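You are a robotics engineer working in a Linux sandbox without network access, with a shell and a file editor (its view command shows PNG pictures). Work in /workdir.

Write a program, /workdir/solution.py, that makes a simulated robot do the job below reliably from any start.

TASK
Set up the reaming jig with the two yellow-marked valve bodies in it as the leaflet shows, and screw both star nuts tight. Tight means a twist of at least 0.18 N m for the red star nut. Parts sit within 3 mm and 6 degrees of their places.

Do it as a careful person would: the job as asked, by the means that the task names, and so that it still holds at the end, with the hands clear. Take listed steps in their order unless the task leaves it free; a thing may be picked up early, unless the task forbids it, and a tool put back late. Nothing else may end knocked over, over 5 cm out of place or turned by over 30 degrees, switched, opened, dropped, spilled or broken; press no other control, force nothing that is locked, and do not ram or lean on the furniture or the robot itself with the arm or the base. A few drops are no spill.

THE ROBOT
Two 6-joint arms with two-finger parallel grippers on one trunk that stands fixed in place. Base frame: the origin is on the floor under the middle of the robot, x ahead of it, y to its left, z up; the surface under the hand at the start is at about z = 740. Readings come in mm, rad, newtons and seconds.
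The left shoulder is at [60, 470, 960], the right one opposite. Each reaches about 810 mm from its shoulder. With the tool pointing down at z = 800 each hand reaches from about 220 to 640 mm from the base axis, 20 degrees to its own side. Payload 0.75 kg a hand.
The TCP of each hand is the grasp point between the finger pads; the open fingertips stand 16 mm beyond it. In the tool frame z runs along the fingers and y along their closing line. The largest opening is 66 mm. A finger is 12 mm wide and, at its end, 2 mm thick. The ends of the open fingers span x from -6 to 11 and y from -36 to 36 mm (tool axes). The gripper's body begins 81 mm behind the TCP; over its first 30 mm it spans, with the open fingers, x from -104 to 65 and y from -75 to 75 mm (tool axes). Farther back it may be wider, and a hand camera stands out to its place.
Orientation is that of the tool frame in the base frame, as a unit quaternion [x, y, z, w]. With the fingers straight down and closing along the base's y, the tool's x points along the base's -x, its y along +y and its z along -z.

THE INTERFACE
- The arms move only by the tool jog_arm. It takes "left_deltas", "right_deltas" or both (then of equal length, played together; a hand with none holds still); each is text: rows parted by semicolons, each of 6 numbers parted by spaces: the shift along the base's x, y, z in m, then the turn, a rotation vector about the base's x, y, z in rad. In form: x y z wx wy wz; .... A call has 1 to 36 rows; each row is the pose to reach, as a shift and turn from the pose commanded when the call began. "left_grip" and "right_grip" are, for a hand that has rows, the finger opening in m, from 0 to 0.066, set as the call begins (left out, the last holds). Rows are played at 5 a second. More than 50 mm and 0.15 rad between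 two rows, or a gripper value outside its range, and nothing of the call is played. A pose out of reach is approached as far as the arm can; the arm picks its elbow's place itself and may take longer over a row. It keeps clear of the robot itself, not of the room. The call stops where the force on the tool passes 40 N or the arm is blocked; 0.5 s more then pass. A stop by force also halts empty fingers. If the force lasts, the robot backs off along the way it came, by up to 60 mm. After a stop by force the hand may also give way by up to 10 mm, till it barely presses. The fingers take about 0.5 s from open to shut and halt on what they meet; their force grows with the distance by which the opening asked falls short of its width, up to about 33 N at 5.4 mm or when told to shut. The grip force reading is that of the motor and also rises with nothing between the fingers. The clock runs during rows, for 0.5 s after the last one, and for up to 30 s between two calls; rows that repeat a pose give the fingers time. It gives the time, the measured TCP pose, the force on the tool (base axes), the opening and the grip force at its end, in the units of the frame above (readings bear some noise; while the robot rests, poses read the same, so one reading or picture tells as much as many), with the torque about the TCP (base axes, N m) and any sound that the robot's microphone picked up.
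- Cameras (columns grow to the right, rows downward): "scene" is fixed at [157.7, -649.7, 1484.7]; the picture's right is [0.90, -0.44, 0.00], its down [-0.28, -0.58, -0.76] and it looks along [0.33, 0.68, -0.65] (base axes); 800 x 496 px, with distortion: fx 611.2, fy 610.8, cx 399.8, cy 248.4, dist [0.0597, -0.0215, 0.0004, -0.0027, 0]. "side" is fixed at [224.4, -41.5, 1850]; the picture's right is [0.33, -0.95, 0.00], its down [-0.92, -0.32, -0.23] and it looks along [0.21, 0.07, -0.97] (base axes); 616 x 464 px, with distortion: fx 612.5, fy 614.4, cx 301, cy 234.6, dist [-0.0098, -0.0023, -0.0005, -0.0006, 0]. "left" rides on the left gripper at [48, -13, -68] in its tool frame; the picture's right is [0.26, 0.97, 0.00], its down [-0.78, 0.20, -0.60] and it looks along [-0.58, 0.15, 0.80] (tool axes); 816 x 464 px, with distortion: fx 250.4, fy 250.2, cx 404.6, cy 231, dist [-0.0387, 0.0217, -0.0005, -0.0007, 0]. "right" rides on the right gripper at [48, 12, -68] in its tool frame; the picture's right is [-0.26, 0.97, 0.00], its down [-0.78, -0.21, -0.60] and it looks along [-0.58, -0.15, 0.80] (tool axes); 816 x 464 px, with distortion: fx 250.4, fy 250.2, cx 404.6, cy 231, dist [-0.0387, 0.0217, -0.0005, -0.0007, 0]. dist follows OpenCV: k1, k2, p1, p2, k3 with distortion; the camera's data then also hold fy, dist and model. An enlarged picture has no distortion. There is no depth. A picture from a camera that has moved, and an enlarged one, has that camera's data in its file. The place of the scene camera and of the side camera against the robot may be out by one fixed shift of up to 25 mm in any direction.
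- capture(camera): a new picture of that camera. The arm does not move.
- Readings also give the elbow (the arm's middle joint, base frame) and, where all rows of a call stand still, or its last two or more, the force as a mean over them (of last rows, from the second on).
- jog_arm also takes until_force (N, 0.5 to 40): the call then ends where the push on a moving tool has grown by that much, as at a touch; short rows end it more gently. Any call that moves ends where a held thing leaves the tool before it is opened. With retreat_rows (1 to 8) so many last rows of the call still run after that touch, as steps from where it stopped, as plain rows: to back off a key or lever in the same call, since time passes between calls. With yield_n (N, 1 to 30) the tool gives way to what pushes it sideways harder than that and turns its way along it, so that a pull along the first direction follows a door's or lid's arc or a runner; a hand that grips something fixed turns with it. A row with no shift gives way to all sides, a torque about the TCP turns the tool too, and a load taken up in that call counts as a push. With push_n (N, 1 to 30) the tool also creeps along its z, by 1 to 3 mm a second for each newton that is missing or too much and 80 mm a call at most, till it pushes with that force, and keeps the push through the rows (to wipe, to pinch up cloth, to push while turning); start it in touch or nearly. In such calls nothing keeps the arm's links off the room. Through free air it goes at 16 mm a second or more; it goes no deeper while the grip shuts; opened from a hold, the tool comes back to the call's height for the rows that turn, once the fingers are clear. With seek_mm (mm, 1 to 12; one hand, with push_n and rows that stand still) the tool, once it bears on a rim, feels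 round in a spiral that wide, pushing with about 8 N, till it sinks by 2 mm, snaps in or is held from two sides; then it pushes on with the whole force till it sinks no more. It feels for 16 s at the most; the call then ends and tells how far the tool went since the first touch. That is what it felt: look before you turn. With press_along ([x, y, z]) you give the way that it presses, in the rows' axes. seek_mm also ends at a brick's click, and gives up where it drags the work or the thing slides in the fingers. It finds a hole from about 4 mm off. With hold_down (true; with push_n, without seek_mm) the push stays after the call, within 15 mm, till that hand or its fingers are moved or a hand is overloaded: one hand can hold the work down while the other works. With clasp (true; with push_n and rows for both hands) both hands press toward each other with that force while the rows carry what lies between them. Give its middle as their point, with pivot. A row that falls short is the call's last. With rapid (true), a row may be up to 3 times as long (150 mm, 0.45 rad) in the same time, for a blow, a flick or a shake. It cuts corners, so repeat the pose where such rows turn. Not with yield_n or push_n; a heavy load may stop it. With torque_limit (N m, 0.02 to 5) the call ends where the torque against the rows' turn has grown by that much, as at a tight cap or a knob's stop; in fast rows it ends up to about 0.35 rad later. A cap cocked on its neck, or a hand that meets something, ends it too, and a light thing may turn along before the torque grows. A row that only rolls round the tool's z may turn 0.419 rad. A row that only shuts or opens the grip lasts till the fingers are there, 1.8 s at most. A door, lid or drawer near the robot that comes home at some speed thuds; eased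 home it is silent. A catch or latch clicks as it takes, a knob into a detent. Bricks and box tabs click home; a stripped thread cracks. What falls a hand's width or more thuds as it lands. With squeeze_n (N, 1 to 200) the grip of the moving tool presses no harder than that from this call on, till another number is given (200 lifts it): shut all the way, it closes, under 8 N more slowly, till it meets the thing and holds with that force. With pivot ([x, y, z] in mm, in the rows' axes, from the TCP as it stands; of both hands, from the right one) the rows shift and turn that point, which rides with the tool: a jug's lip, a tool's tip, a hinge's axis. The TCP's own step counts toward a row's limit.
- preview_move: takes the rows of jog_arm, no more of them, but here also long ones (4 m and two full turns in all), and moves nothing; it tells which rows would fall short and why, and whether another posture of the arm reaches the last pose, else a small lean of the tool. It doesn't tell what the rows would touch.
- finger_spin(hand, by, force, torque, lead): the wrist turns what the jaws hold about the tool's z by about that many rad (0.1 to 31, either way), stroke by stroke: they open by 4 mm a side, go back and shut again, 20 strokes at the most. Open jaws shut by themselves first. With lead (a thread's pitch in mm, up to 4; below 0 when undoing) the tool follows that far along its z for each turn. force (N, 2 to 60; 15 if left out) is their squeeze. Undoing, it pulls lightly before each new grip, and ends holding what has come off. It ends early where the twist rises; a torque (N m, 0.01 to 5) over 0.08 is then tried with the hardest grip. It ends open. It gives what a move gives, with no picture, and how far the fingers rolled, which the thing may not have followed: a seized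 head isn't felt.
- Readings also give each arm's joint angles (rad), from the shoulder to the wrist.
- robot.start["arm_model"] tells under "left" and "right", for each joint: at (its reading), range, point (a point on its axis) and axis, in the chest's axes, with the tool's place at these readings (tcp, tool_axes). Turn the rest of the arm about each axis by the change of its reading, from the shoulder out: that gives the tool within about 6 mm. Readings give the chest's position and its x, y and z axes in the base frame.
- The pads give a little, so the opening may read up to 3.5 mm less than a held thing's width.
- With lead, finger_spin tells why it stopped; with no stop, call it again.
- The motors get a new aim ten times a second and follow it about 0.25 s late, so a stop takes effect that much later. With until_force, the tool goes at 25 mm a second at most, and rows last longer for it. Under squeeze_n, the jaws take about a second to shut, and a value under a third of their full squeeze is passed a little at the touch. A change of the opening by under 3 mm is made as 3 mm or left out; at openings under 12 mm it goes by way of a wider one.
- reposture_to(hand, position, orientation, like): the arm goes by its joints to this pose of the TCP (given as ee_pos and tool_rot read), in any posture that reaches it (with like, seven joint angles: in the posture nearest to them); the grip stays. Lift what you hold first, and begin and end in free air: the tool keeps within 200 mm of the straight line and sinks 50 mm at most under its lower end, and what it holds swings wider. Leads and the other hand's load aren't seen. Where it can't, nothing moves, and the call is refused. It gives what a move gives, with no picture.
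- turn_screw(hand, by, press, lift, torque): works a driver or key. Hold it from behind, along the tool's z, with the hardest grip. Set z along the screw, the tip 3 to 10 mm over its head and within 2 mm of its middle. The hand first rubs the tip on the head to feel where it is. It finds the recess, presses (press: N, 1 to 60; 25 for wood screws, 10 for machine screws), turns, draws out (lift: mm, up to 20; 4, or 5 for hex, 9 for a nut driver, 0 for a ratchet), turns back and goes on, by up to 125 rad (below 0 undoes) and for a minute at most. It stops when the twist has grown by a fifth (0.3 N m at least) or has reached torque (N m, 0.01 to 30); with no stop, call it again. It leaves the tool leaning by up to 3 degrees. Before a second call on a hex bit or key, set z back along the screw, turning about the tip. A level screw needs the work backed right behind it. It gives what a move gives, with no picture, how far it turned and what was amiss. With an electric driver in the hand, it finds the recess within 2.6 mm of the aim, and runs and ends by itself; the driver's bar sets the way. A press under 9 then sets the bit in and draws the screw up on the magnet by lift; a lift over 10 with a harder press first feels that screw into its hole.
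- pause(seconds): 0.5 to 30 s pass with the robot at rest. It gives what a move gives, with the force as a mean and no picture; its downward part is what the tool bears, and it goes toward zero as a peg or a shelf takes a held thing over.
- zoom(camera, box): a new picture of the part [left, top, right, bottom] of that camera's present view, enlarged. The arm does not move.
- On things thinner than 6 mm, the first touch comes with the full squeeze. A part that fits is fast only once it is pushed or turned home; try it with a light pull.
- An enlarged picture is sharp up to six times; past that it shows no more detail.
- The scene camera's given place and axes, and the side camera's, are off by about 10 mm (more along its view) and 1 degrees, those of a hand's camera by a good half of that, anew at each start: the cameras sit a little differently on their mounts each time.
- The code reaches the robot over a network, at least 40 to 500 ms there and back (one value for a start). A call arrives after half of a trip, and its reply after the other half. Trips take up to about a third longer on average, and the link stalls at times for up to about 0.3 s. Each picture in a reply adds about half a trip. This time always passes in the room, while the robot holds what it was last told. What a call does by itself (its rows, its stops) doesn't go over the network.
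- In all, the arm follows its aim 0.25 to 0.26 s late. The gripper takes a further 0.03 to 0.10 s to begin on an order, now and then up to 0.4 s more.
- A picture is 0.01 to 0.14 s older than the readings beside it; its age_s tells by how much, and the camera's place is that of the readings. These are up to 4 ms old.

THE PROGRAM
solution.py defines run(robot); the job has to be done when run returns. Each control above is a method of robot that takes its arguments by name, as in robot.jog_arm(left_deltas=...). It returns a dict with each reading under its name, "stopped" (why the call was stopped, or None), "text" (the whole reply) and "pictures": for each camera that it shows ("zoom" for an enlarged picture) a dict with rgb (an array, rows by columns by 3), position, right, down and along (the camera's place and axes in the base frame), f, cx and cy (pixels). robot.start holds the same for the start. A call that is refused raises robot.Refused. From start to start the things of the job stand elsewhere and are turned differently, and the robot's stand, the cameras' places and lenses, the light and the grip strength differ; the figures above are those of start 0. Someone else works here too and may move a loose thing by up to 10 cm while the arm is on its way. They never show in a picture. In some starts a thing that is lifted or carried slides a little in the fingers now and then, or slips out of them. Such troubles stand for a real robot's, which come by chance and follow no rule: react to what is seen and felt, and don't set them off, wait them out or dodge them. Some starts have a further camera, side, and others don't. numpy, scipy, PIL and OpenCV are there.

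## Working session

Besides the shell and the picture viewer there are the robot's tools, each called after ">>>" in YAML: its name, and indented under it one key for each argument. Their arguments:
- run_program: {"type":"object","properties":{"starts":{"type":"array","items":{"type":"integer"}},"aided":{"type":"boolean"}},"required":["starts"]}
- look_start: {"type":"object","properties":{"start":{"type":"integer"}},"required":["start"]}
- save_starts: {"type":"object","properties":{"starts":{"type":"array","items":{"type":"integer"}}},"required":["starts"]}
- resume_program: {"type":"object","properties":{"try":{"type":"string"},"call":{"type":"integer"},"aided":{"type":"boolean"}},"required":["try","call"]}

Start 0 reads:
t: 0.0
left_ee_pos: [391.7, 308.1, 1077.3]
left_tool_rot: [0.0, 1.0, 0.003, -0.007]
left_wrist_force: [-1.0, 0.4, 0.1]
left_wrist_torque: [0.0, 0.01, -0.03]
left_finger_gap: 66.0
left_grasp_force: 0.1
left_joint angles: [0.454, 0.044, 0.0, 1.461, 0.002, 1.653, 0.452]
left_elbow: [124.9, 438.0, 1257.0]
right_ee_pos: [285.1, -44.3, 1071.2]
right_tool_rot: [-0.003, 1.0, -0.007, -0.003]
right_wrist_force: [-0.4, 0.5, -0.2]
right_wrist_torque: [0.03, -0.01, -0.01]
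right_finger_gap: 66.0
right_grasp_force: 0.1
right_joint angles: [1.084, 0.492, 0.0, 0.827, 0.0, 1.838, 1.079]
right_elbow: [150.9, -298.0, 1196.1]
chest position: [0.2, 0.0, 959.9]
chest axes: [[1.0, 0.0, 0.0], [0.0, 1.0, 0.0], [0.0, 0.0, 1.0]]
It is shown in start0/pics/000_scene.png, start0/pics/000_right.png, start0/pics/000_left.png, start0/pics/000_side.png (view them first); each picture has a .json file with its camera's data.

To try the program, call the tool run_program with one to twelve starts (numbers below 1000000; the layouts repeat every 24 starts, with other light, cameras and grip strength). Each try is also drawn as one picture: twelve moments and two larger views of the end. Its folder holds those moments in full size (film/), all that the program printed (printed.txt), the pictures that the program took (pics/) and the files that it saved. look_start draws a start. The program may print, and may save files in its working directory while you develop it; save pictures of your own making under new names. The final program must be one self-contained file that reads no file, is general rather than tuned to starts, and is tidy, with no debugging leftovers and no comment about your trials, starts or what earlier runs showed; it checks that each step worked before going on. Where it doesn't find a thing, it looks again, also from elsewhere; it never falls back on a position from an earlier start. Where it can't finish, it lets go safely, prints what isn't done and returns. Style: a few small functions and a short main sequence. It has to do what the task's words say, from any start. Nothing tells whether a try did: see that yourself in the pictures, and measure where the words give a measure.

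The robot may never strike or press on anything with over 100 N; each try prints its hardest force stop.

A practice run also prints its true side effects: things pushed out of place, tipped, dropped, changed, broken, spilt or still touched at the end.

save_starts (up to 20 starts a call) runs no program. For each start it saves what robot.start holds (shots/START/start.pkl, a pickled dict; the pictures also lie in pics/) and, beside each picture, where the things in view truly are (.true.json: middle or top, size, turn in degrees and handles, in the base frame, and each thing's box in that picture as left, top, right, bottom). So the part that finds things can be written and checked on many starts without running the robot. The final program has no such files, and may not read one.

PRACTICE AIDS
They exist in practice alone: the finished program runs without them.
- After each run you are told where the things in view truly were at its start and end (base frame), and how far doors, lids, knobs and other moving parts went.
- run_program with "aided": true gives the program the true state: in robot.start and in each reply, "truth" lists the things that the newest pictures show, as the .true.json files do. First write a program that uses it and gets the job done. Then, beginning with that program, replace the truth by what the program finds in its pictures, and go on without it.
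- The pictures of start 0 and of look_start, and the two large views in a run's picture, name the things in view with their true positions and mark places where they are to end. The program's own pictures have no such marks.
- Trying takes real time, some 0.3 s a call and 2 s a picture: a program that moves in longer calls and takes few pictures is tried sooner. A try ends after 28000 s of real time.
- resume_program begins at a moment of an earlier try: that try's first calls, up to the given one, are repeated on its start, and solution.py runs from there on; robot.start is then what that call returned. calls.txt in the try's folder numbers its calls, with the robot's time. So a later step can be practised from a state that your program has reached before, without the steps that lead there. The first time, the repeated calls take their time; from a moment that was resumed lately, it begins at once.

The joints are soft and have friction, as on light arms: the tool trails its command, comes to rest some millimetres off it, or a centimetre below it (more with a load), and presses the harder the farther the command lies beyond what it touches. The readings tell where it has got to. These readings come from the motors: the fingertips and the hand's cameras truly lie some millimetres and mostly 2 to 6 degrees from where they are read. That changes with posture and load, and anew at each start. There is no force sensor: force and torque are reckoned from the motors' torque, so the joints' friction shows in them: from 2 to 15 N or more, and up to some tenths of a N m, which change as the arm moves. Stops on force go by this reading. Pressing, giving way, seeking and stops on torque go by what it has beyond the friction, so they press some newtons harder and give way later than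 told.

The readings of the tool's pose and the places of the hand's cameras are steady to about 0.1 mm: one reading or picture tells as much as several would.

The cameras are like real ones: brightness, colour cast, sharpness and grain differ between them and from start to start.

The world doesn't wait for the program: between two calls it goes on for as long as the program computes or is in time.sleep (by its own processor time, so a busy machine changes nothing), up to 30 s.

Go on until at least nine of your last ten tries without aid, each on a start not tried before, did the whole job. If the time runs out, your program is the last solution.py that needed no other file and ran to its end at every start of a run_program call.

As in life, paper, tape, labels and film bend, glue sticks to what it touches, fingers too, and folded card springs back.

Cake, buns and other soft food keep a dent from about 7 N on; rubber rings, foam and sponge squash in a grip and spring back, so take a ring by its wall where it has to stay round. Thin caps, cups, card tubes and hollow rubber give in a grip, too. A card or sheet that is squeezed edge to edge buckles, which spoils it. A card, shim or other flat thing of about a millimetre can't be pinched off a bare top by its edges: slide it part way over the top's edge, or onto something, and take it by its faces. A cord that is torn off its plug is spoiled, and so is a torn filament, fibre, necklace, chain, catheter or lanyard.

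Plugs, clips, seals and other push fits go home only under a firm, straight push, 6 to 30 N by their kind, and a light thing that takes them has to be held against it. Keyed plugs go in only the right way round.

```bash
cd /workdir; ls -laR . | head -50; nproc; free -g; python3 --version
```

```text
.:
total 16
drwxr-xr-x  4 agent agent 4096 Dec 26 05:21 .
drwxr-xr-x 22 root  root  4096 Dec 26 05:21 ..
drwxr-xr-x  2 agent agent 4096 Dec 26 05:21 pics
drwxr-xr-x  3 agent agent 4096 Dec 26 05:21 start0

./pics:
total 8
drwxr-xr-x 2 agent agent 4096 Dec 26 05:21 .
drwxr-xr-x 4 agent agent 4096 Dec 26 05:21 ..

./start0:
total 12
drwxr-xr-x 3 agent agent 4096 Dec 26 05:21 .
drwxr-xr-x 4 agent agent 4096 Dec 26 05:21 ..
drwxr-xr-x 2 agent agent 4096 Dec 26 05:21 pics

./start0/pics:
total 1980
drwxr-xr-x 2 agent agent   4096 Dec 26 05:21 .
drwxr-xr-x 3 agent agent   4096 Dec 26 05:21 ..
-rw-r--r-- 1 agent agent    276 Jan  1  1970 000_left.json
-rw-r--r-- 1 agent agent 542290 Jan  1  1970 000_left.png
-rw-r--r-- 1 agent agent    277 Jan  1  1970 000_right.json
-rw-r--r-- 1 agent agent 533450 Jan  1  1970 000_right.png
-rw-r--r-- 1 agent agent    275 Jan  1  1970 000_scene.json
-rw-r--r-- 1 agent agent 495312 Jan  1  1970 000_scene.png
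-rw-r--r-- 1 agent agent    276 Jan  1  1970 000_side.json
-rw-r--r-- 1 agent agent 425629 Jan  1  1970 000_side.png
2
               total        used        free      shared  buff/cache   available
Mem:               3           0           3           0           0           3
Swap:              0           0           0
Python 3.13.15
```

View /workdir/start0/pics/000_scene.png

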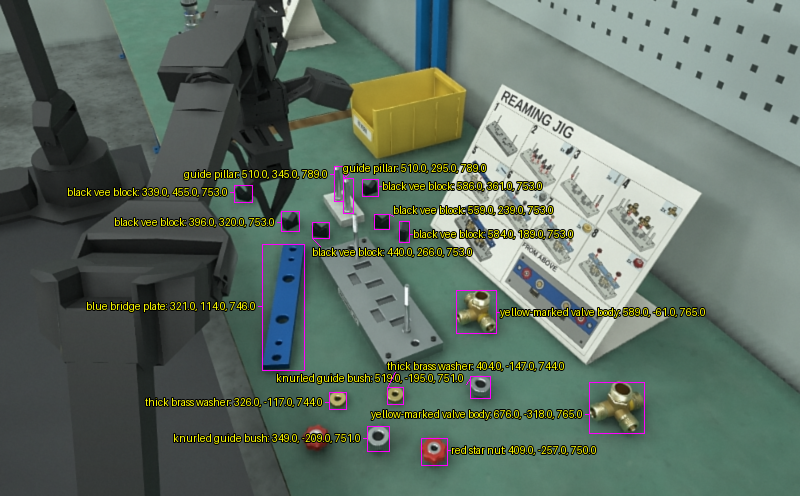

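View /workdir/start0/pics/000_right.png

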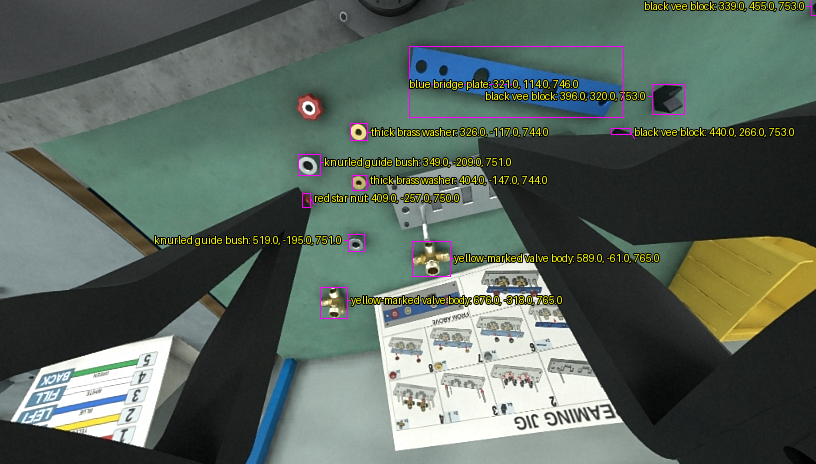

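View /workdir/start0/pics/000_left.png

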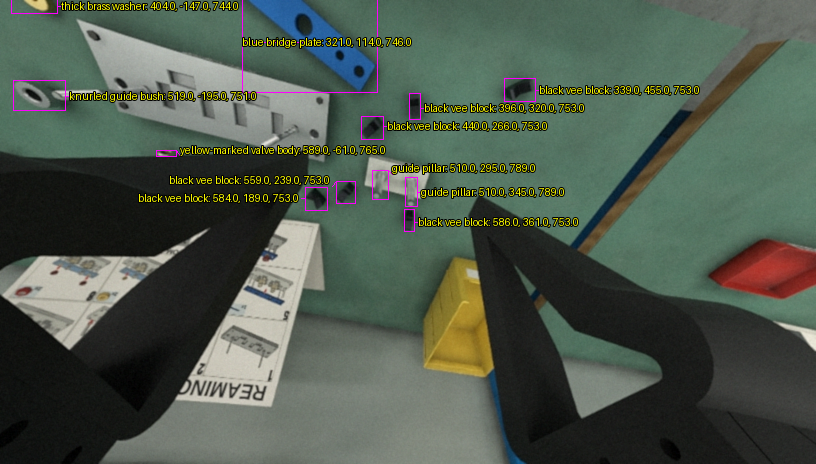

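View /workdir/start0/pics/000_side.png

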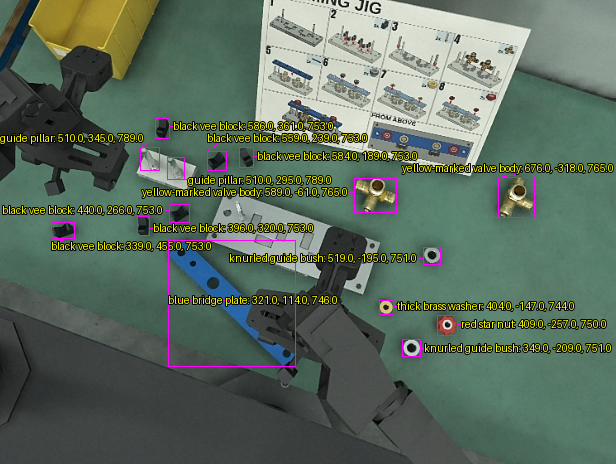

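>>> save_starts:
  starts: [0,1,2,3,4,5,6,7,8,9,10,11]

```text
shots/0: start.pkl, pics/000_scene.true.json, pics/000_right.true.json, pics/000_left.true.json, pics/000_side.true.json
shots/1: start.pkl, pics/000_scene.true.json, pics/000_right.true.json, pics/000_left.true.json, pics/000_side.true.json
shots/2: start.pkl, pics/000_scene.true.json, pics/000_right.true.json, pics/000_left.true.json, pics/000_side.true.json
shots/3: start.pkl, pics/000_scene.true.json, pics/000_right.true.json, pics/000_left.true.json, pics/000_side.true.json
shots/4: start.pkl, pics/000_scene.true.json, pics/000_right.true.json, pics/000_left.true.json, pics/000_side.true.json
shots/5: start.pkl, pics/000_scene.true.json, pics/000_right.true.json, pics/000_left.true.json, pics/000_side.true.json
shots/6: start.pkl, pics/000_scene.true.json, pics/000_right.true.json, pics/000_left.true.json, pics/000_side.true.json
shots/7: start.pkl, pics/000_scene.true.json, pics/000_right.true.json, pics/000_left.true.json, pics/000_side.true.json
shots/8: start.pkl, pics/000_scene.true.json, pics/000_right.true.json, pics/000_left.true.json, pics/000_side.true.json
shots/9: start.pkl, pics/000_scene.true.json, pics/000_right.true.json, pics/000_left.true.json, pics/000_side.true.json
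shots/10: start.pkl, pics/000_scene.true.json, pics/000_right.true.json, pics/000_left.true.json, pics/000_side.true.json
shots/11: start.pkl, pics/000_scene.true.json, pics/000_right.true.json, pics/000_left.true.json, pics/000_side.true.json
```

```bash
cd /workdir; cat start0/pics/*.json; pip list 2>/dev/null
```

```text
{"position": [344.7, 295.8, 1145.7], "right": [-0.2543, 0.9671, 0.0078], "down": [0.7845, 0.2015, 0.5865], "along": [0.5656, 0.1552, -0.8099], "f": 250.4, "cx": 404.6, "cy": 231.0, "fy": 250.2, "dist": [-0.0387, 0.0217, -0.0005, -0.0007, 0], "model": "radial", "age_s": 0.047}{"position": [238.7, -30.9, 1138.7], "right": [0.2507, 0.9679, -0.0155], "down": [0.7808, -0.1927, 0.5943], "along": [0.5723, -0.161, -0.8041], "f": 250.4, "cx": 404.6, "cy": 231.0, "fy": 250.2, "dist": [-0.0387, 0.0217, -0.0005, -0.0007, 0], "model": "radial", "age_s": 0.028}{"position": [157.7, -649.7, 1484.7], "right": [0.8989, -0.4382, 0.0], "down": [-0.285, -0.5846, -0.7596], "along": [0.3329, 0.6827, -0.6504], "f": 611.2, "cx": 399.8, "cy": 248.4, "fy": 610.8, "dist": [0.0597, -0.0215, 0.0004, -0.0027, 0], "model": "radial", "age_s": 0.037}{"position": [224.4, -41.5, 1850.0], "right": [0.3257, -0.9455, 0.0], "down": [-0.9207, -0.3171, -0.2274], "along": [0.215, 0.0741, -0.9738], "f": 612.5, "cx": 301.0, "cy": 234.6, "fy": 614.4, "dist": [-0.0098, -0.0023, -0.0005, -0.0006, 0], "model": "radial", "age_s": 0.019}
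```

```bash
cd /workdir; ls -R shots/0; python3 -c "
import json
print(json.dumps(json.load(open('shots/0/pics/000_scene.true.json')))[:6000])
import pickle
s=pickle.load(open('shots/0/start.pkl','rb'))
for k,v in s.items():
    if k=='pictures':
        for c,p in v.items(): print(c,{a:(b if a!='rgb' else b.shape) for a,b in p.items()})
    else: print(k,':',v)
"; python3 -c "import numpy,scipy,cv2,PIL;print(numpy.__version__,scipy.__version__,cv2.__version__,PIL.__version__)"; python3 -c "import matplotlib"; python3 -c "import mujoco"; which gcc g++
```

```text
shots/0:
pics
start.pkl

shots/0/pics:
000_left.json
000_left.png
000_left.true.json
000_right.json
000_right.png
000_right.true.json
000_scene.json
000_scene.png
000_scene.true.json
000_side.json
000_side.png
000_side.true.json
{"time_s": 0.0, "things": [{"name": "black vee block", "centre": [440.0, 266.0, 753.0], "size": [30.0, 14.0, 26.0], "yaw": -36.0, "tilt": 0, "foot_top_z": [740.0, 766.0], "box": [312, 222, 329, 238]}, {"name": "black vee block", "centre": [339.0, 455.0, 753.0], "size": [30.0, 14.0, 26.0], "yaw": -50.0, "tilt": 0, "foot_top_z": [740.0, 766.0], "box": [234, 185, 252, 202]}, {"name": "black vee block", "centre": [586.0, 361.0, 753.0], "size": [30.0, 14.0, 26.0], "yaw": -173.0, "tilt": 0, "foot_top_z": [740.0, 766.0], "box": [362, 179, 378, 196]}, {"name": "black vee block", "centre": [396.0, 320.0, 753.0], "size": [30.0, 14.0, 26.0], "yaw": -159.0, "tilt": 0, "foot_top_z": [740.0, 766.0], "box": [281, 211, 299, 231]}, {"name": "black vee block", "centre": [584.0, 189.0, 753.0], "size": [30.0, 14.0, 26.0], "yaw": -132.0, "tilt": 0, "foot_top_z": [740.0, 766.0], "box": [399, 221, 409, 242]}, {"name": "black vee block", "centre": [559.0, 239.0, 753.0], "size": [30.0, 14.0, 26.0], "yaw": -32.0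, "tilt": 0, "foot_top_z": [740.0, 766.0], "box": [374, 214, 389, 229]}, {"name": "blue bridge plate", "centre": [321.0, 114.0, 746.0], "size": [292.0, 40.0, 12.0], "yaw": 66.0, "tilt": 0, "foot_top_z": [740.0, 752.0], "box": [262, 244, 304, 370]}, {"name": "yellow-marked valve body", "centre": [676.0, -318.0, 765.0], "size": [76.0, 52.0, 51.0], "yaw": -8.0, "tilt": 0, "foot_top_z": [740.0, 791.0], "box": [589, 382, 644, 433]}, {"name": "guide pillar", "centre": [510.0, 345.0, 789.0], "size": [20.0, 20.0, 91.0], "yaw": -90.0, "tilt": 0, "foot_top_z": [744.0, 835.0], "box": [334, 166, 343, 201]}, {"name": "knurled guide bush", "centre": [519.0, -195.0, 751.0], "size": [30.0, 30.0, 23.0], "yaw": 137.0, "tilt": 0, "foot_top_z": [740.0, 763.0], "box": [470, 376, 490, 398]}, {"name": "thick brass washer", "centre": [404.0, -147.0, 744.0], "size": [24.0, 24.0, 8.0], "yaw": 130.0, "tilt": 0, "foot_top_z": [740.0, 748.0], "box": [387, 387, 403, 404]}, {"name": "yellow-marked valve body", "centre": [589.0, -61.0, 765.0], "size": [76.0, 52.0, 51.0], "yaw": -95.0, "tilt": 0, "foot_top_z": [740.0, 791.0], "box": [456, 290, 496, 333]}, {"name": "guide pillar", "centre": [510.0, 295.0, 789.0], "size": [20.0, 20.0, 91.0], "yaw": -90.0, "tilt": 0, "foot_top_z": [744.0, 835.0], "box": [343, 178, 353, 213]}, {"name": "knurled guide bush", "centre": [349.0, -209.0, 751.0], "size": [30.0, 30.0, 23.0], "yaw": 164.0, "tilt": 0, "foot_top_z": [740.0, 763.0], "box": [367, 426, 389, 451]}, {"name": "thick brass washer", "centre": [326.0, -117.0, 744.0], "size": [24.0, 24.0, 8.0], "yaw": 162.0, "tilt": 0, "foot_top_z": [740.0, 748.0], "box": [329, 392, 346, 409]}, {"name": "red star nut", "centre": [409.0, -257.0, 750.0], "size": [34.0, 34.0, 20.0], "yaw": 25.0, "tilt": 0, "foot_top_z": [740.0, 760.0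], "box": [421, 438, 447, 465]}]}
stopped : None
text : t: 0.0
left_ee_pos: [391.7, 308.1, 1077.3]
left_tool_rot: [0.0, 1.0, 0.003, -0.007]
left_wrist_force: [-1.0, 0.4, 0.1]
left_wrist_torque: [0.0, 0.01, -0.03]
left_finger_gap: 66.0
left_grasp_force: 0.1
left_joint angles: [0.454, 0.044, 0.0, 1.461, 0.002, 1.653, 0.452]
left_elbow: [124.9, 438.0, 1257.0]
right_ee_pos: [285.1, -44.3, 1071.2]
right_tool_rot: [-0.003, 1.0, -0.007, -0.003]
right_wrist_force: [-0.4, 0.5, -0.2]
right_wrist_torque: [0.03, -0.01, -0.01]
right_finger_gap: 66.0
right_grasp_force: 0.1
right_joint angles: [1.084, 0.492, 0.0, 0.827, 0.0, 1.838, 1.079]
right_elbow: [150.9, -298.0, 1196.1]
chest position: [0.2, 0.0, 959.9]
chest axes: [[1.0, 0.0, 0.0], [0.0, 1.0, 0.0], [0.0, 0.0, 1.0]]
t : 0.0
left_ee_pos : [391.7, 308.1, 1077.3]
left_tool_rot : [0.0, 1.0, 0.003, -0.007]
left_wrist_force : [-1.0, 0.4, 0.1]
left_wrist_torque : [0.0, 0.01, -0.03]
left_finger_gap : 66.0
left_grasp_force : 0.1
left_joint angles : [0.454, 0.044, 0.0, 1.461, 0.002, 1.653, 0.452]
left_elbow : [124.9, 438.0, 1257.0]
right_ee_pos : [285.1, -44.3, 1071.2]
right_tool_rot : [-0.003, 1.0, -0.007, -0.003]
right_wrist_force : [-0.4, 0.5, -0.2]
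right_wrist_torque : [0.03, -0.01, -0.01]
right_finger_gap : 66.0
right_grasp_force : 0.1
right_joint angles : [1.084, 0.492, 0.0, 0.827, 0.0, 1.838, 1.079]
right_elbow : [150.9, -298.0, 1196.1]
chest position : [0.2, 0.0, 959.9]
chest axes : [[1.0, 0.0, 0.0], [0.0, 1.0, 0.0], [0.0, 0.0, 1.0]]
scene {'position': array([ 157.7, -649.7, 1484.7]), 'right': array([ 0.8989, -0.4382,  0.    ]), 'down': array([-0.285 , -0.5846, -0.7596]), 'along': array([ 0.3329,  0.6827, -0.6504]), 'f': 611.2, 'cx': 399.8, 'cy': 248.4, 'fy': 610.8, 'dist': array([ 0.0597, -0.0215,  0.0004, -0.0027,  0.    ]), 'model': 'radial', 'age_s': 0.037, 'rgb': (496, 800, 3)}
right {'position': array([ 238.7,  -30.9, 1138.7]), 'right': array([ 0.2507,  0.9679, -0.0155]), 'down': array([ 0.7808, -0.1927,  0.5943]), 'along': array([ 0.5723, -0.161 , -0.8041]), 'f': 250.4, 'cx': 404.6, 'cy': 231.0, 'fy': 250.2, 'dist': array([-0.0387,  0.0217, -0.0005, -0.0007,  0.    ]), 'model': 'radial', 'age_s': 0.028, 'rgb': (464, 816, 3)}
left {'position': array([ 344.7,  295.8, 1145.7]), 'right': array([-0.2543,  0.9671,  0.0078]), 'down': array([0.7845, 0.2015, 0.5865]), 'along': array([ 0.5656,  0.1552, -0.8099]), 'f': 250.4, 'cx': 404.6, 'cy': 231.0, 'fy': 250.2, 'dist': array([-0.0387,  0.0217, -0.0005, -0.0007,  0.    ]), 'model': 'radial', 'age_s': 0.047, 'rgb': (464, 816, 3)}
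side {'position': array([ 224.4,  -41.5, 1850. ]), 'right': array([ 0.3257, -0.9455,  0.    ]), 'down': array([-0.9207, -0.3171, -0.2274]), 'along': array([ 0.215 ,  0.0741, -0.9738]), 'f': 612.5, 'cx': 301.0, 'cy': 234.6, 'fy': 614.4, 'dist': array([-0.0098, -0.0023, -0.0005, -0.0006,  0.    ]), 'model': 'radial', 'age_s': 0.019, 'rgb': (464, 616, 3)}
arm_model : {'left': {'at': [0.45309, 0.04398, 0.00017, 1.46032, 0.00175, 1.653, 0.45152], 'range': [[-3.05433, 3.05433], [-1.81514, 1.22173], [0.0, 0.0], [0.03491, 3.10669], [-3.05433, 3.05433], [-1.8326, 2.19911], [-3.05433, 3.05433]], 'point': [[60.0, 470.0, -48.0], [60.0, 470.0, 0.0], [60.0, 470.0, 0.0], [125.4, 438.2, 297.1], [304.8, 350.8, 310.4], [394.5, 307.2, 317.0], [392.9, 307.7, 212.3]], 'axis': [[0.0, 0.0, -1.0], [0.4377, 0.8991, 0.0], [0.0, 0.0, 0.0], [0.4377, 0.8991, 0.0], [-0.8971, 0.4367, -0.0664], [0.4378, 0.8991, -0.0018], [0.015, -0.0053, 0.9999]], 'slides': [False, False, False, False, False, False, False], 'tcp': [391.6, 308.2, 117.3], 'tool_axes': [[-0.9999, 0.0008, 0.0142], [0.0008, 1.0, 0.0053], [-0.0142, 0.0053, -0.9999]]}, 'right': {'at': [1.08455, 0.49201, 0.0, 0.82746, 0.00052, 1.83766, 1.07774], 'range': [[-3.05433, 3.05433], [-1.81514, 1.22173], [0.0, 0.0], [0.03491, 3.10669], [-3.05433, 3.05433], [-1.8326, 2.19911], [-3.05433, 3.05433]], 'point': [[60.0, -470.0, -48.1], [60.0, -470.0, 0.0], [60.0, -470.0, 0.0], [150.8, -298.3, 236.3], [241.3, -127.0, 286.0], [286.6, -41.4, 310.8], [285.7, -42.8, 206.1]], 'axis': [[0.0, 0.0, 1.0], [-0.8841, 0.4673, 0.0], [0.0, 0.0, 0.0], [-0.8841, 0.4673, 0.0], [0.4526, 0.8563, 0.2486], [-0.8842, 0.4672, 0.0005], [-0.0077, -0.0136, -0.9999]], 'slides': [False, False, False, False, False, False, False], 'tcp': [285.1, -44.1, 111.1], 'tool_axes': [[-1.0, -0.006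, 0.007], [-0.0061, 0.9999, -0.0135], [-0.0069, -0.0136, -0.9999]]}}
2.3.5 1.16.1 4.12.0 12.3.0Traceback (most recent call last):
  File "<string>", line 1, in <module>
    import matplotlib
ModuleNotFoundError: No module named 'matplotlib'
which: no gcc in (/usr/local/sbin:/usr/local/bin:/usr/sbin:/usr/bin:/sbin:/bin)
which: no g++ in (/usr/local/sbin:/usr/local/bin:/usr/sbin:/usr/bin:/sbin:/bin)
```

>>> save_starts:
  starts: [12,13,14,15,16,17,18,19,20,21,22,23]

```text
shots/12: start.pkl, pics/000_scene.true.json, pics/000_right.true.json, pics/000_left.true.json, pics/000_side.true.json
shots/13: start.pkl, pics/000_scene.true.json, pics/000_right.true.json, pics/000_left.true.json, pics/000_side.true.json
shots/14: start.pkl, pics/000_scene.true.json, pics/000_right.true.json, pics/000_left.true.json, pics/000_side.true.json
shots/15: start.pkl, pics/000_scene.true.json, pics/000_right.true.json, pics/000_left.true.json, pics/000_side.true.json
shots/16: start.pkl, pics/000_scene.true.json, pics/000_right.true.json, pics/000_left.true.json, pics/000_side.true.json
shots/17: start.pkl, pics/000_scene.true.json, pics/000_right.true.json, pics/000_left.true.json, pics/000_side.true.json
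shots/18: start.pkl, pics/000_scene.true.json, pics/000_right.true.json, pics/000_left.true.json, pics/000_side.true.json
shots/19: start.pkl, pics/000_scene.true.json, pics/000_right.true.json, pics/000_left.true.json, pics/000_side.true.json
shots/20: start.pkl, pics/000_scene.true.json, pics/000_right.true.json, pics/000_left.true.json, pics/000_side.true.json
shots/21: start.pkl, pics/000_scene.true.json, pics/000_right.true.json, pics/000_left.true.json, pics/000_side.true.json
shots/22: start.pkl, pics/000_scene.true.json, pics/000_right.true.json, pics/000_left.true.json, pics/000_side.true.json
shots/23: start.pkl, pics/000_scene.true.json, pics/000_right.true.json, pics/000_left.true.json, pics/000_side.true.json
```

```bash
cd /workdir; mkdir -p view; cat > mont.py <<'E'
import pickle,cv2,numpy as np,sys
def load(i): return pickle.load(open(f'shots/{i}/start.pkl','rb'))
for g in range(4):
    ims=[]
    for i in range(6*g,6*g+6):
        im=load(i)['pictures']['scene']['rgb'][:,:,::-1].copy()
        im=cv2.resize(im,(800,496))
        cv2.putText(im,str(i),(10,30),0,1,(0,255,255),2)
        ims.append(im)
    cv2.imwrite(f'view/scene{g}.png',np.vstack([np.hstack(ims[j:j+2]) for j in (0,2,4)]))
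for i in range(24):
    s=load(i)
    print(i,{c:(p['rgb'].shape[:2],np.round(p['position']).tolist(),p['f']) for c,p in s['pictures'].items() if c in('scene','side')}, s['chest position'], s['left_ee_pos'], s['right_ee_pos'], s['pictures']['left']['f'],s['pictures']['left']['rgb'].shape)
E
python3 mont.py
```

```text
0 {'scene': ((496, 800), [158.0, -650.0, 1485.0], 611.2), 'side': ((464, 616), [224.0, -42.0, 1850.0], 612.5)} [0.2, 0.0, 959.9] [391.7, 308.1, 1077.3] [285.1, -44.3, 1071.2] 250.4 (464, 816, 3)
1 {'scene': ((496, 800), [143.0, 758.0, 1430.0], 526.0), 'side': ((464, 616), [130.0, -14.0, 1818.0], 493.8)} [0.3, -0.0, 960.1] [371.6, 315.5, 1066.4] [350.3, -35.6, 1001.3] 250.4 (464, 816, 3)
2 {'scene': ((496, 800), [322.0, -602.0, 1587.0], 483.8), 'side': ((464, 616), [77.0, -238.0, 2094.0], 617.8)} [-0.1, -0.0, 959.9] [358.1, 214.5, 1051.7] [278.5, -73.3, 1078.0] 250.4 (464, 816, 3)
3 {'scene': ((496, 800), [728.0, -336.0, 1656.0], 453.7), 'side': ((464, 616), [155.0, 718.0, 1439.0], 455.7)} [-0.1, -0.0, 960.0] [317.2, 155.2, 1062.5] [271.5, -97.6, 1066.6] 250.4 (464, 816, 3)
4 {'scene': ((496, 800), [486.0, 685.0, 1432.0], 579.7), 'side': ((464, 616), [797.0, 19.0, 1784.0], 545.8)} [0.0, 0.0, 960.0] [338.3, 98.1, 1002.1] [307.7, -172.9, 1055.0] 250.4 (464, 816, 3)
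5 {'scene': ((496, 800), [279.0, -772.0, 1508.0], 461.4), 'side': ((464, 616), [298.0, 216.0, 1795.0], 452.1)} [0.2, -0.1, 960.1] [340.0, 93.7, 1002.3] [298.2, -190.4, 1087.8] 250.4 (464, 816, 3)
6 {'scene': ((496, 800), [305.0, 642.0, 1590.0], 527.9), 'side': ((464, 616), [365.0, -248.0, 1796.0], 446.6)} [0.1, -0.1, 960.0] [286.2, 208.9, 1130.7] [284.9, -37.9, 1042.6] 250.4 (464, 816, 3)
7 {'scene': ((496, 800), [-26.0, -1090.0, 1606.0], 653.8), 'side': ((464, 616), [601.0, -99.0, 1824.0], 580.6)} [0.1, -0.0, 960.1] [285.0, 44.6, 1038.1] [323.8, -264.4, 1120.9] 250.4 (464, 816, 3)
8 {'scene': ((496, 800), [492.0, 886.0, 1419.0], 518.8), 'side': ((464, 616), [99.0, -164.0, 2089.0], 617.8)} [0.0, -0.1, 959.9] [333.2, 252.6, 1052.3] [339.1, -93.3, 1002.2] 250.4 (464, 816, 3)
9 {'scene': ((496, 800), [814.0, -458.0, 1588.0], 460.1), 'side': ((464, 616), [169.0, -257.0, 1731.0], 505.1)} [-0.0, -0.1, 960.1] [395.4, 201.9, 1002.9] [333.5, -113.4, 1002.7] 250.4 (464, 816, 3)
10 {'scene': ((496, 800), [-232.0, -481.0, 1454.0], 589.7), 'side': ((464, 616), [-22.0, -122.0, 2132.0], 617.8)} [0.1, -0.0, 959.9] [337.8, 99.6, 1001.9] [296.1, -193.1, 1126.8] 250.4 (464, 816, 3)
11 {'scene': ((496, 800), [148.0, -799.0, 1408.0], 576.6), 'side': ((464, 616), [119.0, 196.0, 1764.0], 503.6)} [-0.2, -0.1, 960.0] [335.5, 108.4, 1002.3] [300.6, -185.8, 1106.3] 250.4 (464, 816, 3)
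12 {'scene': ((496, 800), [732.0, 321.0, 1667.0], 555.5), 'side': ((464, 616), [97.0, -269.0, 1784.0], 583.5)} [-0.1, -0.1, 960.0] [327.5, 131.8, 1044.3] [313.5, -163.2, 1061.2] 250.4 (464, 816, 3)
13 {'scene': ((496, 800), [303.0, 523.0, 1705.0], 483.6), 'side': ((464, 616), [150.0, -119.0, 1824.0], 506.4)} [0.1, -0.0, 960.0] [302.5, 183.8, 1100.1] [273.1, -92.3, 1052.4] 250.4 (464, 816, 3)
14 {'scene': ((496, 800), [665.0, -519.0, 1508.0], 465.5), 'side': ((464, 616), [295.0, -20.0, 1780.0], 507.8)} [0.1, -0.2, 960.0] [313.9, 326.3, 1086.7] [350.9, -33.7, 1001.3] 250.4 (464, 816, 3)
15 {'scene': ((496, 800), [273.0, 413.0, 1662.0], 551.7), 'side': ((464, 616), [204.0, -166.0, 1814.0], 553.0)} [0.1, -0.2, 960.2] [336.3, 105.5, 1002.4] [307.2, -175.1, 1072.1] 250.4 (464, 816, 3)
16 {'scene': ((496, 800), [246.0, 754.0, 1391.0], 536.1), 'side': ((464, 616), [173.0, -146.0, 1716.0], 495.8)} [0.1, 0.0, 960.1] [300.2, 187.2, 1097.7] [269.2, -104.4, 1070.2] 250.4 (464, 816, 3)
17 {'scene': ((496, 800), [-1.0, 1138.0, 2176.0], 653.8), 'side': ((464, 616), [394.0, -101.0, 1840.0], 409.2)} [0.0, 0.1, 960.1] [341.7, 240.4, 1097.4] [285.1, -42.9, 1066.9] 250.4 (464, 816, 3)
18 {'scene': ((496, 800), [751.0, -514.0, 1562.0], 481.8), 'side': ((464, 616), [286.0, -212.0, 1798.0], 447.2)} [-0.0, -0.0, 960.0] [376.3, 406.7, 1127.7] [352.6, -14.4, 1000.9] 250.4 (464, 816, 3)
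19 {'scene': ((496, 800), [208.0, 670.0, 1526.0], 543.3), 'side': ((464, 616), [802.0, 233.0, 2066.0], 617.8)} [0.1, -0.0, 960.1] [302.7, 183.5, 1121.3] [345.4, -69.5, 1001.8] 250.4 (464, 816, 3)
20 {'scene': ((496, 800), [250.0, 679.0, 1519.0], 526.5), 'side': ((464, 616), [86.0, -44.0, 2057.0], 617.8)} [0.1, -0.1, 960.0] [308.2, 172.5, 1058.2] [286.7, -35.1, 1074.4] 250.4 (464, 816, 3)
21 {'scene': ((496, 800), [331.0, -668.0, 1585.0], 436.3), 'side': ((464, 616), [261.0, -130.0, 1792.0], 530.4)} [0.2, 0.1, 960.0] [337.8, 102.0, 1002.6] [323.0, -141.9, 1003.2] 250.4 (464, 816, 3)
22 {'scene': ((496, 800), [633.0, -594.0, 1608.0], 466.5), 'side': ((464, 616), [278.0, 302.0, 1837.0], 417.0)} [0.0, -0.1, 959.9] [324.4, 139.6, 1002.8] [273.6, -92.4, 1063.1] 250.4 (464, 816, 3)
23 {'scene': ((496, 800), [351.0, -775.0, 1398.0], 490.0), 'side': ((464, 616), [-23.0, 84.0, 2141.0], 617.8)} [0.1, 0.1, 959.9] [313.5, 163.4, 1098.0] [316.4, -156.5, 1087.1] 250.4 (464, 816, 3)
```

View /workdir/view/scene0.png

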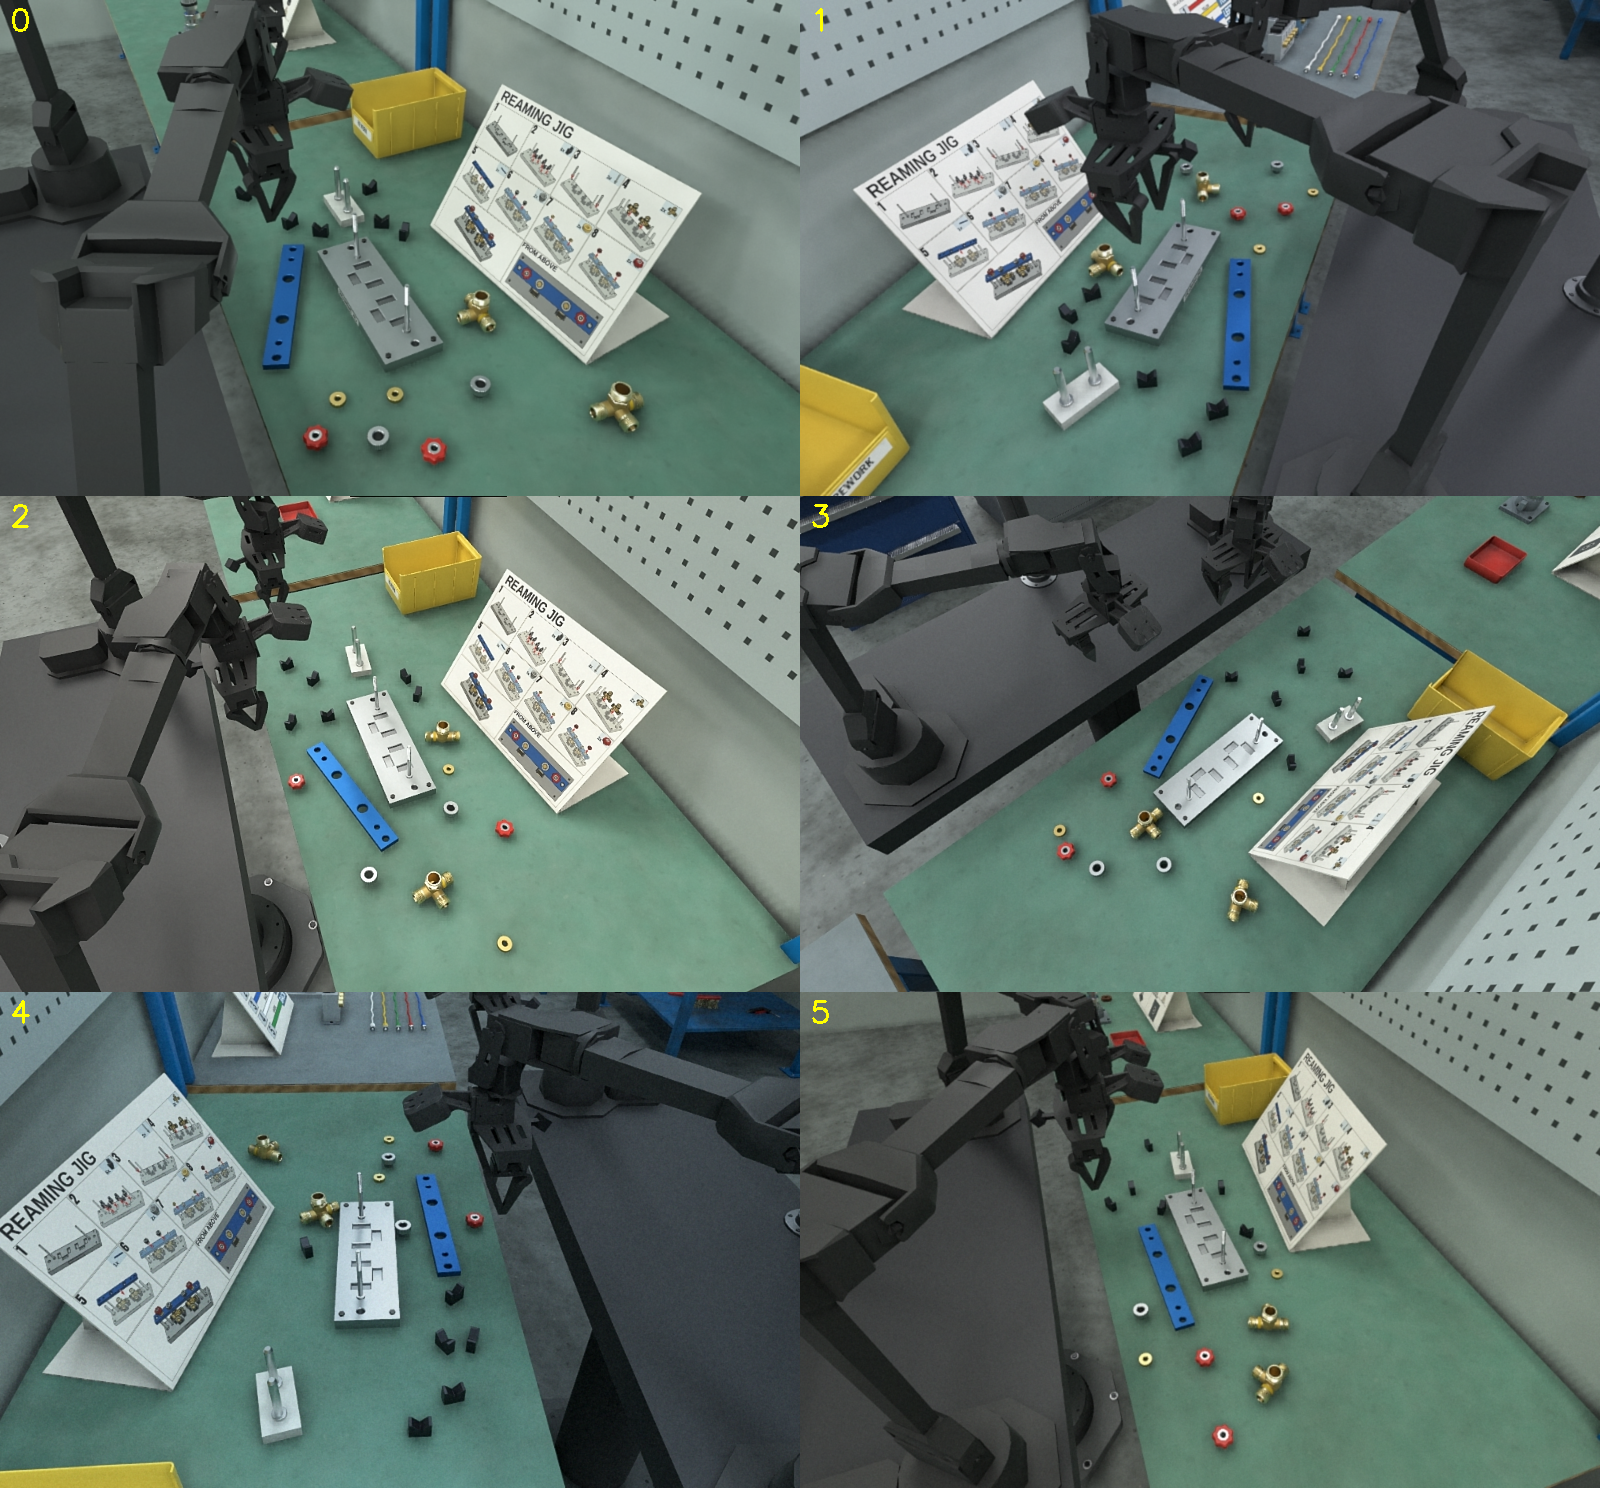

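```bash
cd /workdir; cat > mont2.py <<'E'
import pickle,cv2,numpy as np,sys,json
def load(i): return pickle.load(open(f'shots/{i}/start.pkl','rb'))
for g in range(2):
    ims=[]
    for i in range(12*g,12*g+12):
        im=load(i)['pictures']['side']['rgb'][:,:,::-1].copy()
        cv2.putText(im,str(i),(10,30),0,1,(0,255,255),2)
        ims.append(im)
    cv2.imwrite(f'view/side{g}.png',np.vstack([np.hstack(ims[j:j+3]) for j in (0,3,6,9)]))
names=set()
for i in range(24):
    T={}
    for c in ('scene','side','left','right'):
        for t in json.load(open(f'shots/{i}/pics/000_{c}.true.json'))['things']:
            k=(t['name'],tuple(t.get('centre',t.get('top'))))
            T[k]=t; names.add((t['name'],tuple(t['size']),tuple(t.keys())))
    print(i,len(T),'; '.join(f"{k[0].split()[-2][:3]}{k[0].split()[-1][:3]} {k[1][0]:.0f},{k[1][1]:.0f},{T[k]['yaw']:.0f}" for k in sorted(T)))
for n in sorted(names): print(n)
E
python3 mont2.py
cat > solution.py <<'E'
import numpy as np, cv2
def run(robot):
    def z(cam, box):
        r = robot.zoom(camera=cam, box=box)
        print(r['text']); print({k:(v if k!='rgb' else v.shape) for k,v in r['pictures']['zoom'].items()})
    z('side',[250,0,540,190])
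    for x in range(4):
        z('side',[255+x*65,0,255+x*65+90,70])
        z('side',[255+x*65,45,255+x*65+90,115])
    z('side',[255,85,375,165])
    z('side',[360,105,490,180])
    z('side',[200,190,390,300])
    z('scene',[310,200,450,370])
    z('scene',[440,270,520,345])
    z('scene',[300,160,420,250])
    z('scene',[290,370,500,480])
E
```

```text
0 16 veeblo 339,455,-50; veeblo 396,320,-159; veeblo 440,266,-36; veeblo 559,239,-32; veeblo 584,189,-132; veeblo 586,361,-173; bripla 321,114,66; guipil 510,295,-90; guipil 510,345,-90; guibus 349,-209,164; guibus 519,-195,137; stanut 409,-257,25; brawas 326,-117,162; brawas 404,-147,130; valbod 589,-61,-95; valbod 676,-318,-8
1 16 veeblo 277,334,38; veeblo 293,398,46; veeblo 395,322,-154; veeblo 544,300,-92; veeblo 572,189,48; veeblo 583,247,165; bripla 307,146,107; guipil 465,356,-114; guipil 486,402,-114; guibus 371,-340,-121; guibus 573,-258,154; stanut 399,-130,37; brawas 268,-274,-80; brawas 325,-41,-75; valbod 495,-199,-69; valbod 591,118,158
2 16 veeblo 325,189,52; veeblo 358,385,12; veeblo 407,309,-144; veeblo 408,178,175; veeblo 621,234,-79; veeblo 626,166,52; bripla 395,-37,-75; guipil 528,312,-98; guipil 535,361,-98; guibus 376,-226,166; guibus 568,-153,133; stanut 300,23,115; brawas 549,-412,-97; brawas 607,-57,-131; valbod 477,-297,11; valbod 633,37,159
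3 16 veeblo 299,192,51; veeblo 320,438,49; veeblo 393,347,140; veeblo 419,228,152; veeblo 480,413,-133; veeblo 558,127,141; bripla 314,11,113; guipil 561,263,-100; guipil 570,312,-100; guibus 460,-331,-101; guibus 542,-231,-71; stanut 389,-356,84; brawas 342,-342,8; brawas 567,13,-174; valbod 462,-202,91; valbod 697,-163,118
4 16 veeblo 353,141,70; veeblo 369,46,-142; veeblo 392,232,11; veeblo 395,142,124; veeblo 442,281,0; veeblo 616,-79,112; bripla 380,-154,-86; guipil 624,258,-77; guipil 635,210,-77; guibus 444,-124,137; guibus 464,-354,125; stanut 309,-144,19; brawas 460,-451,79; brawas 485,-300,146; valbod 593,-169,-151; valbod 723,-403,-28
5 16 veeblo 328,117,-65; veeblo 390,161,-93; veeblo 443,66,-122; veeblo 475,329,99; veeblo 606,92,79; veeblo 607,-75,131; bripla 396,-127,91; guipil 535,195,-99; guipil 542,244,-99; guibus 327,-218,-88; guibus 614,-135,60; stanut 397,-492,-59; brawas 312,-316,5; brawas 623,-207,150; valbod 503,-422,-148; valbod 557,-307,158
6 16 veeblo 309,195,-42; veeblo 389,425,-139; veeblo 397,274,-125; veeblo 437,460,-24; veeblo 486,244,39; veeblo 491,306,-40; bripla 404,40,-83; guipil 617,284,-111; guipil 635,331,-111; guibus 323,-46,176; guibus 359,-181,76; stanut 506,-263,118; brawas 441,-291,-160; brawas 513,-139,-69; valbod 451,-377,151; valbod 645,-244,149
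7 16 veeblo 338,211,-23; veeblo 382,127,-14; veeblo 526,213,-65; veeblo 574,60,-87; veeblo 620,-239,9; veeblo 624,265,-160; bripla 370,-150,-89; guipil 452,57,-104; guipil 464,105,-104; guibus 310,-155,-151; guibus 700,-421,-63; stanut 378,-338,-166; brawas 381,-419,75; brawas 649,-329,-133; valbod 431,-502,58; valbod 724,-294,6
8 16 veeblo 459,187,-26; veeblo 461,111,148; veeblo 491,496,-75; veeblo 624,406,-20; veeblo 651,100,-54; veeblo 673,339,38; bripla 385,36,-93; guipil 491,310,-120; guipil 517,354,-120; guibus 467,-264,31; guibus 612,-267,105; stanut 388,-263,-106; brawas 493,-186,51; brawas 597,-177,-129; valbod 657,39,4; valbod 755,-189,95
9 16 veeblo 278,166,-156; veeblo 370,-12,21; veeblo 425,228,63; veeblo 427,183,-24; veeblo 490,215,96; veeblo 586,166,-105; bripla 295,-26,86; guipil 501,291,-116; guipil 523,336,-116; guibus 280,-347,168; guibus 562,-228,54; stanut 421,-279,60; brawas 318,-227,-24; brawas 455,-351,-87; valbod 572,-364,-43; valbod 604,-74,-71
10 16 veeblo 311,258,-7; veeblo 355,300,176; veeblo 375,101,-93; veeblo 442,179,172; veeblo 550,-55,-173; veeblo 564,107,-98; bripla 285,-77,83; guipil 532,300,-66; guipil 553,254,-66; guibus 538,-448,145; guibus 579,-104,164; stanut 269,-361,-104; brawas 285,-304,152; brawas 359,-83,47; valbod 470,-216,110; valbod 471,-348,54
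11 16 veeblo 277,161,-49; veeblo 278,110,152; veeblo 360,160,76; veeblo 509,203,-91; veeblo 541,93,-46; veeblo 560,310,-139; bripla 289,-153,77; guipil 396,280,-109; guipil 413,327,-109; guibus 372,-379,106; guibus 429,-382,-37; stanut 293,-385,13; brawas 381,37,-129; brawas 515,-455,157; valbod 402,-289,-24; valbod 564,-303,-180
12 16 veeblo 307,166,-17; veeblo 326,236,164; veeblo 381,345,-151; veeblo 461,307,-168; veeblo 541,152,-152; veeblo 548,230,-129; bripla 308,-114,93; guipil 438,164,-117; guipil 461,209,-117; guibus 395,66,49; guibus 505,-459,35; stanut 404,-436,117; brawas 373,-97,123; brawas 501,-370,-51; valbod 377,-347,8; valbod 599,-201,-45
13 16 veeblo 392,371,-5; veeblo 395,235,46; veeblo 530,466,92; veeblo 545,349,102; veeblo 559,237,-100; veeblo 611,107,173; bripla 376,17,-116; guipil 636,246,-103; guipil 647,295,-103; guibus 447,-323,11; guibus 492,-240,73; stanut 401,-383,-13; brawas 433,-158,-155; brawas 655,-344,129; valbod 476,-441,82; valbod 615,-10,-141
14 16 veeblo 436,99,85; veeblo 459,503,121; veeblo 512,482,-36; veeblo 536,379,-115; veeblo 635,326,20; veeblo 693,449,-35; bripla 444,296,83; guipil 610,395,-90; guipil 610,445,-90; guibus 368,-267,74; guibus 707,248,-5; stanut 458,-287,87; brawas 388,106,26; brawas 403,-24,-11; valbod 454,-173,-35; valbod 630,-61,-122
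15 16 veeblo 312,154,-159; veeblo 547,183,124; veeblo 559,286,78; veeblo 593,17,-41; veeblo 612,-65,70; veeblo 616,223,112; bripla 367,-105,112; guipil 466,296,-70; guipil 483,249,-70; guibus 458,-302,-118; guibus 529,-264,3; stanut 596,-388,90; brawas 345,-319,-140; brawas 608,-243,134; valbod 432,-464,43; valbod 614,-173,165
16 16 veeblo 334,341,-54; veeblo 376,182,-159; veeblo 379,103,-96; veeblo 445,305,128; veeblo 488,440,-180; veeblo 583,57,37; bripla 315,127,-93; guipil 583,363,-79; guipil 593,314,-79; guibus 464,-119,-67; guibus 646,-189,-20; stanut 461,-292,100; brawas 374,-292,179; brawas 505,-167,-87; valbod 432,-219,88; valbod 561,-41,-54
17 16 veeblo 285,509,46; veeblo 289,274,-177; veeblo 352,322,145; veeblo 360,369,-153; veeblo 387,438,-6; veeblo 619,444,162; bripla 578,114,-87; guipil 474,361,-70; guipil 491,314,-70; guibus 272,-86,141; guibus 315,-361,-148; stanut 334,-272,-104; brawas 316,-209,-126; brawas 329,-105,-78; valbod 414,-193,131; valbod 605,-258,-9
18 16 veeblo 309,212,177; veeblo 364,547,79; veeblo 441,405,163; veeblo 503,478,-26; veeblo 515,424,-179; veeblo 572,361,-120; bripla 376,161,-91; guipil 660,455,-69; guipil 679,408,-69; guibus 442,27,-2; guibus 448,-295,-47; stanut 473,-29,94; brawas 428,110,175; brawas 588,119,-45; valbod 465,-106,147; valbod 563,-279,-154
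19 16 veeblo 287,254,8; veeblo 374,355,-12; veeblo 405,266,-171; veeblo 425,431,-70; veeblo 499,194,-138; veeblo 596,204,-119; bripla 345,18,89; guipil 505,310,-62; guipil 528,266,-62; guibus 372,-184,-46; guibus 559,-109,-78; stanut 275,-36,36; brawas 297,-374,49; brawas 365,-349,5; valbod 496,-296,-56; valbod 563,83,-66
20 16 veeblo 296,49,-140; veeblo 329,360,69; veeblo 448,83,68; veeblo 479,379,102; veeblo 632,268,50; veeblo 663,162,-157; bripla 369,159,-84; guipil 613,419,-94; guipil 616,469,-94; guibus 487,-46,4; guibus 548,-234,36; stanut 633,-122,-84; brawas 296,171,-177; brawas 463,-185,-48; valbod 613,-16,95; valbod 656,91,99
21 16 veeblo 327,157,-76; veeblo 387,85,95; veeblo 416,34,149; veeblo 429,114,-130; veeblo 473,181,160; veeblo 537,175,53; bripla 329,-94,92; guipil 577,242,-101; guipil 587,291,-101; guibus 411,-197,-24; guibus 544,-334,96; stanut 517,-266,101; brawas 363,-319,149; brawas 487,-377,-15; valbod 351,-472,-3; valbod 638,-82,83
22 16 veeblo 304,24,-106; veeblo 309,239,-80; veeblo 346,296,52; veeblo 430,292,128; veeblo 463,482,157; veeblo 495,334,-124; bripla 402,69,-92; guipil 569,297,-55; guipil 598,256,-55; guibus 601,61,68; guibus 672,-350,19; stanut 336,-121,-118; brawas 453,-299,52; brawas 531,-291,71; valbod 369,-402,15; valbod 653,-154,34
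23 16 veeblo 399,471,-71; veeblo 427,106,-172; veeblo 432,-66,15; veeblo 485,285,12; veeblo 498,410,-93; veeblo 530,297,80; bripla 370,50,-89; guipil 598,239,-64; guipil 621,194,-64; guibus 311,-36,12; guibus 523,-413,-117; stanut 578,-344,-16; brawas 392,263,147; brawas 425,35,-166; valbod 360,-296,127; valbod 635,-96,-1
('black vee block', (30.0, 14.0, 26.0), ('name', 'centre', 'size', 'yaw', 'tilt', 'foot_top_z'))
('black vee block', (30.0, 14.0, 26.0), ('name', 'centre', 'size', 'yaw', 'tilt', 'foot_top_z', 'box'))
('blue bridge plate', (292.0, 40.0, 12.0), ('name', 'centre', 'size', 'yaw', 'tilt', 'foot_top_z', 'box'))
('guide pillar', (20.0, 20.0, 91.0), ('name', 'centre', 'size', 'yaw', 'tilt', 'foot_top_z'))
('guide pillar', (20.0, 20.0, 91.0), ('name', 'centre', 'size', 'yaw', 'tilt', 'foot_top_z', 'box'))
('knurled guide bush', (30.0, 30.0, 23.0), ('name', 'centre', 'size', 'yaw', 'tilt', 'foot_top_z'))
('knurled guide bush', (30.0, 30.0, 23.0), ('name', 'centre', 'size', 'yaw', 'tilt', 'foot_top_z', 'box'))
('red star nut', (34.0, 34.0, 20.0), ('name', 'centre', 'size', 'yaw', 'tilt', 'foot_top_z'))
('red star nut', (34.0, 34.0, 20.0), ('name', 'centre', 'size', 'yaw', 'tilt', 'foot_top_z', 'box'))
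('thick brass washer', (24.0, 24.0, 8.0), ('name', 'centre', 'size', 'yaw', 'tilt', 'foot_top_z'))
('thick brass washer', (24.0, 24.0, 8.0), ('name', 'centre', 'size', 'yaw', 'tilt', 'foot_top_z', 'box'))
('yellow-marked valve body', (76.0, 52.0, 51.0), ('name', 'centre', 'size', 'yaw', 'tilt', 'foot_top_z'))
('yellow-marked valve body', (76.0, 52.0, 51.0), ('name', 'centre', 'size', 'yaw', 'tilt', 'foot_top_z', 'box'))
```

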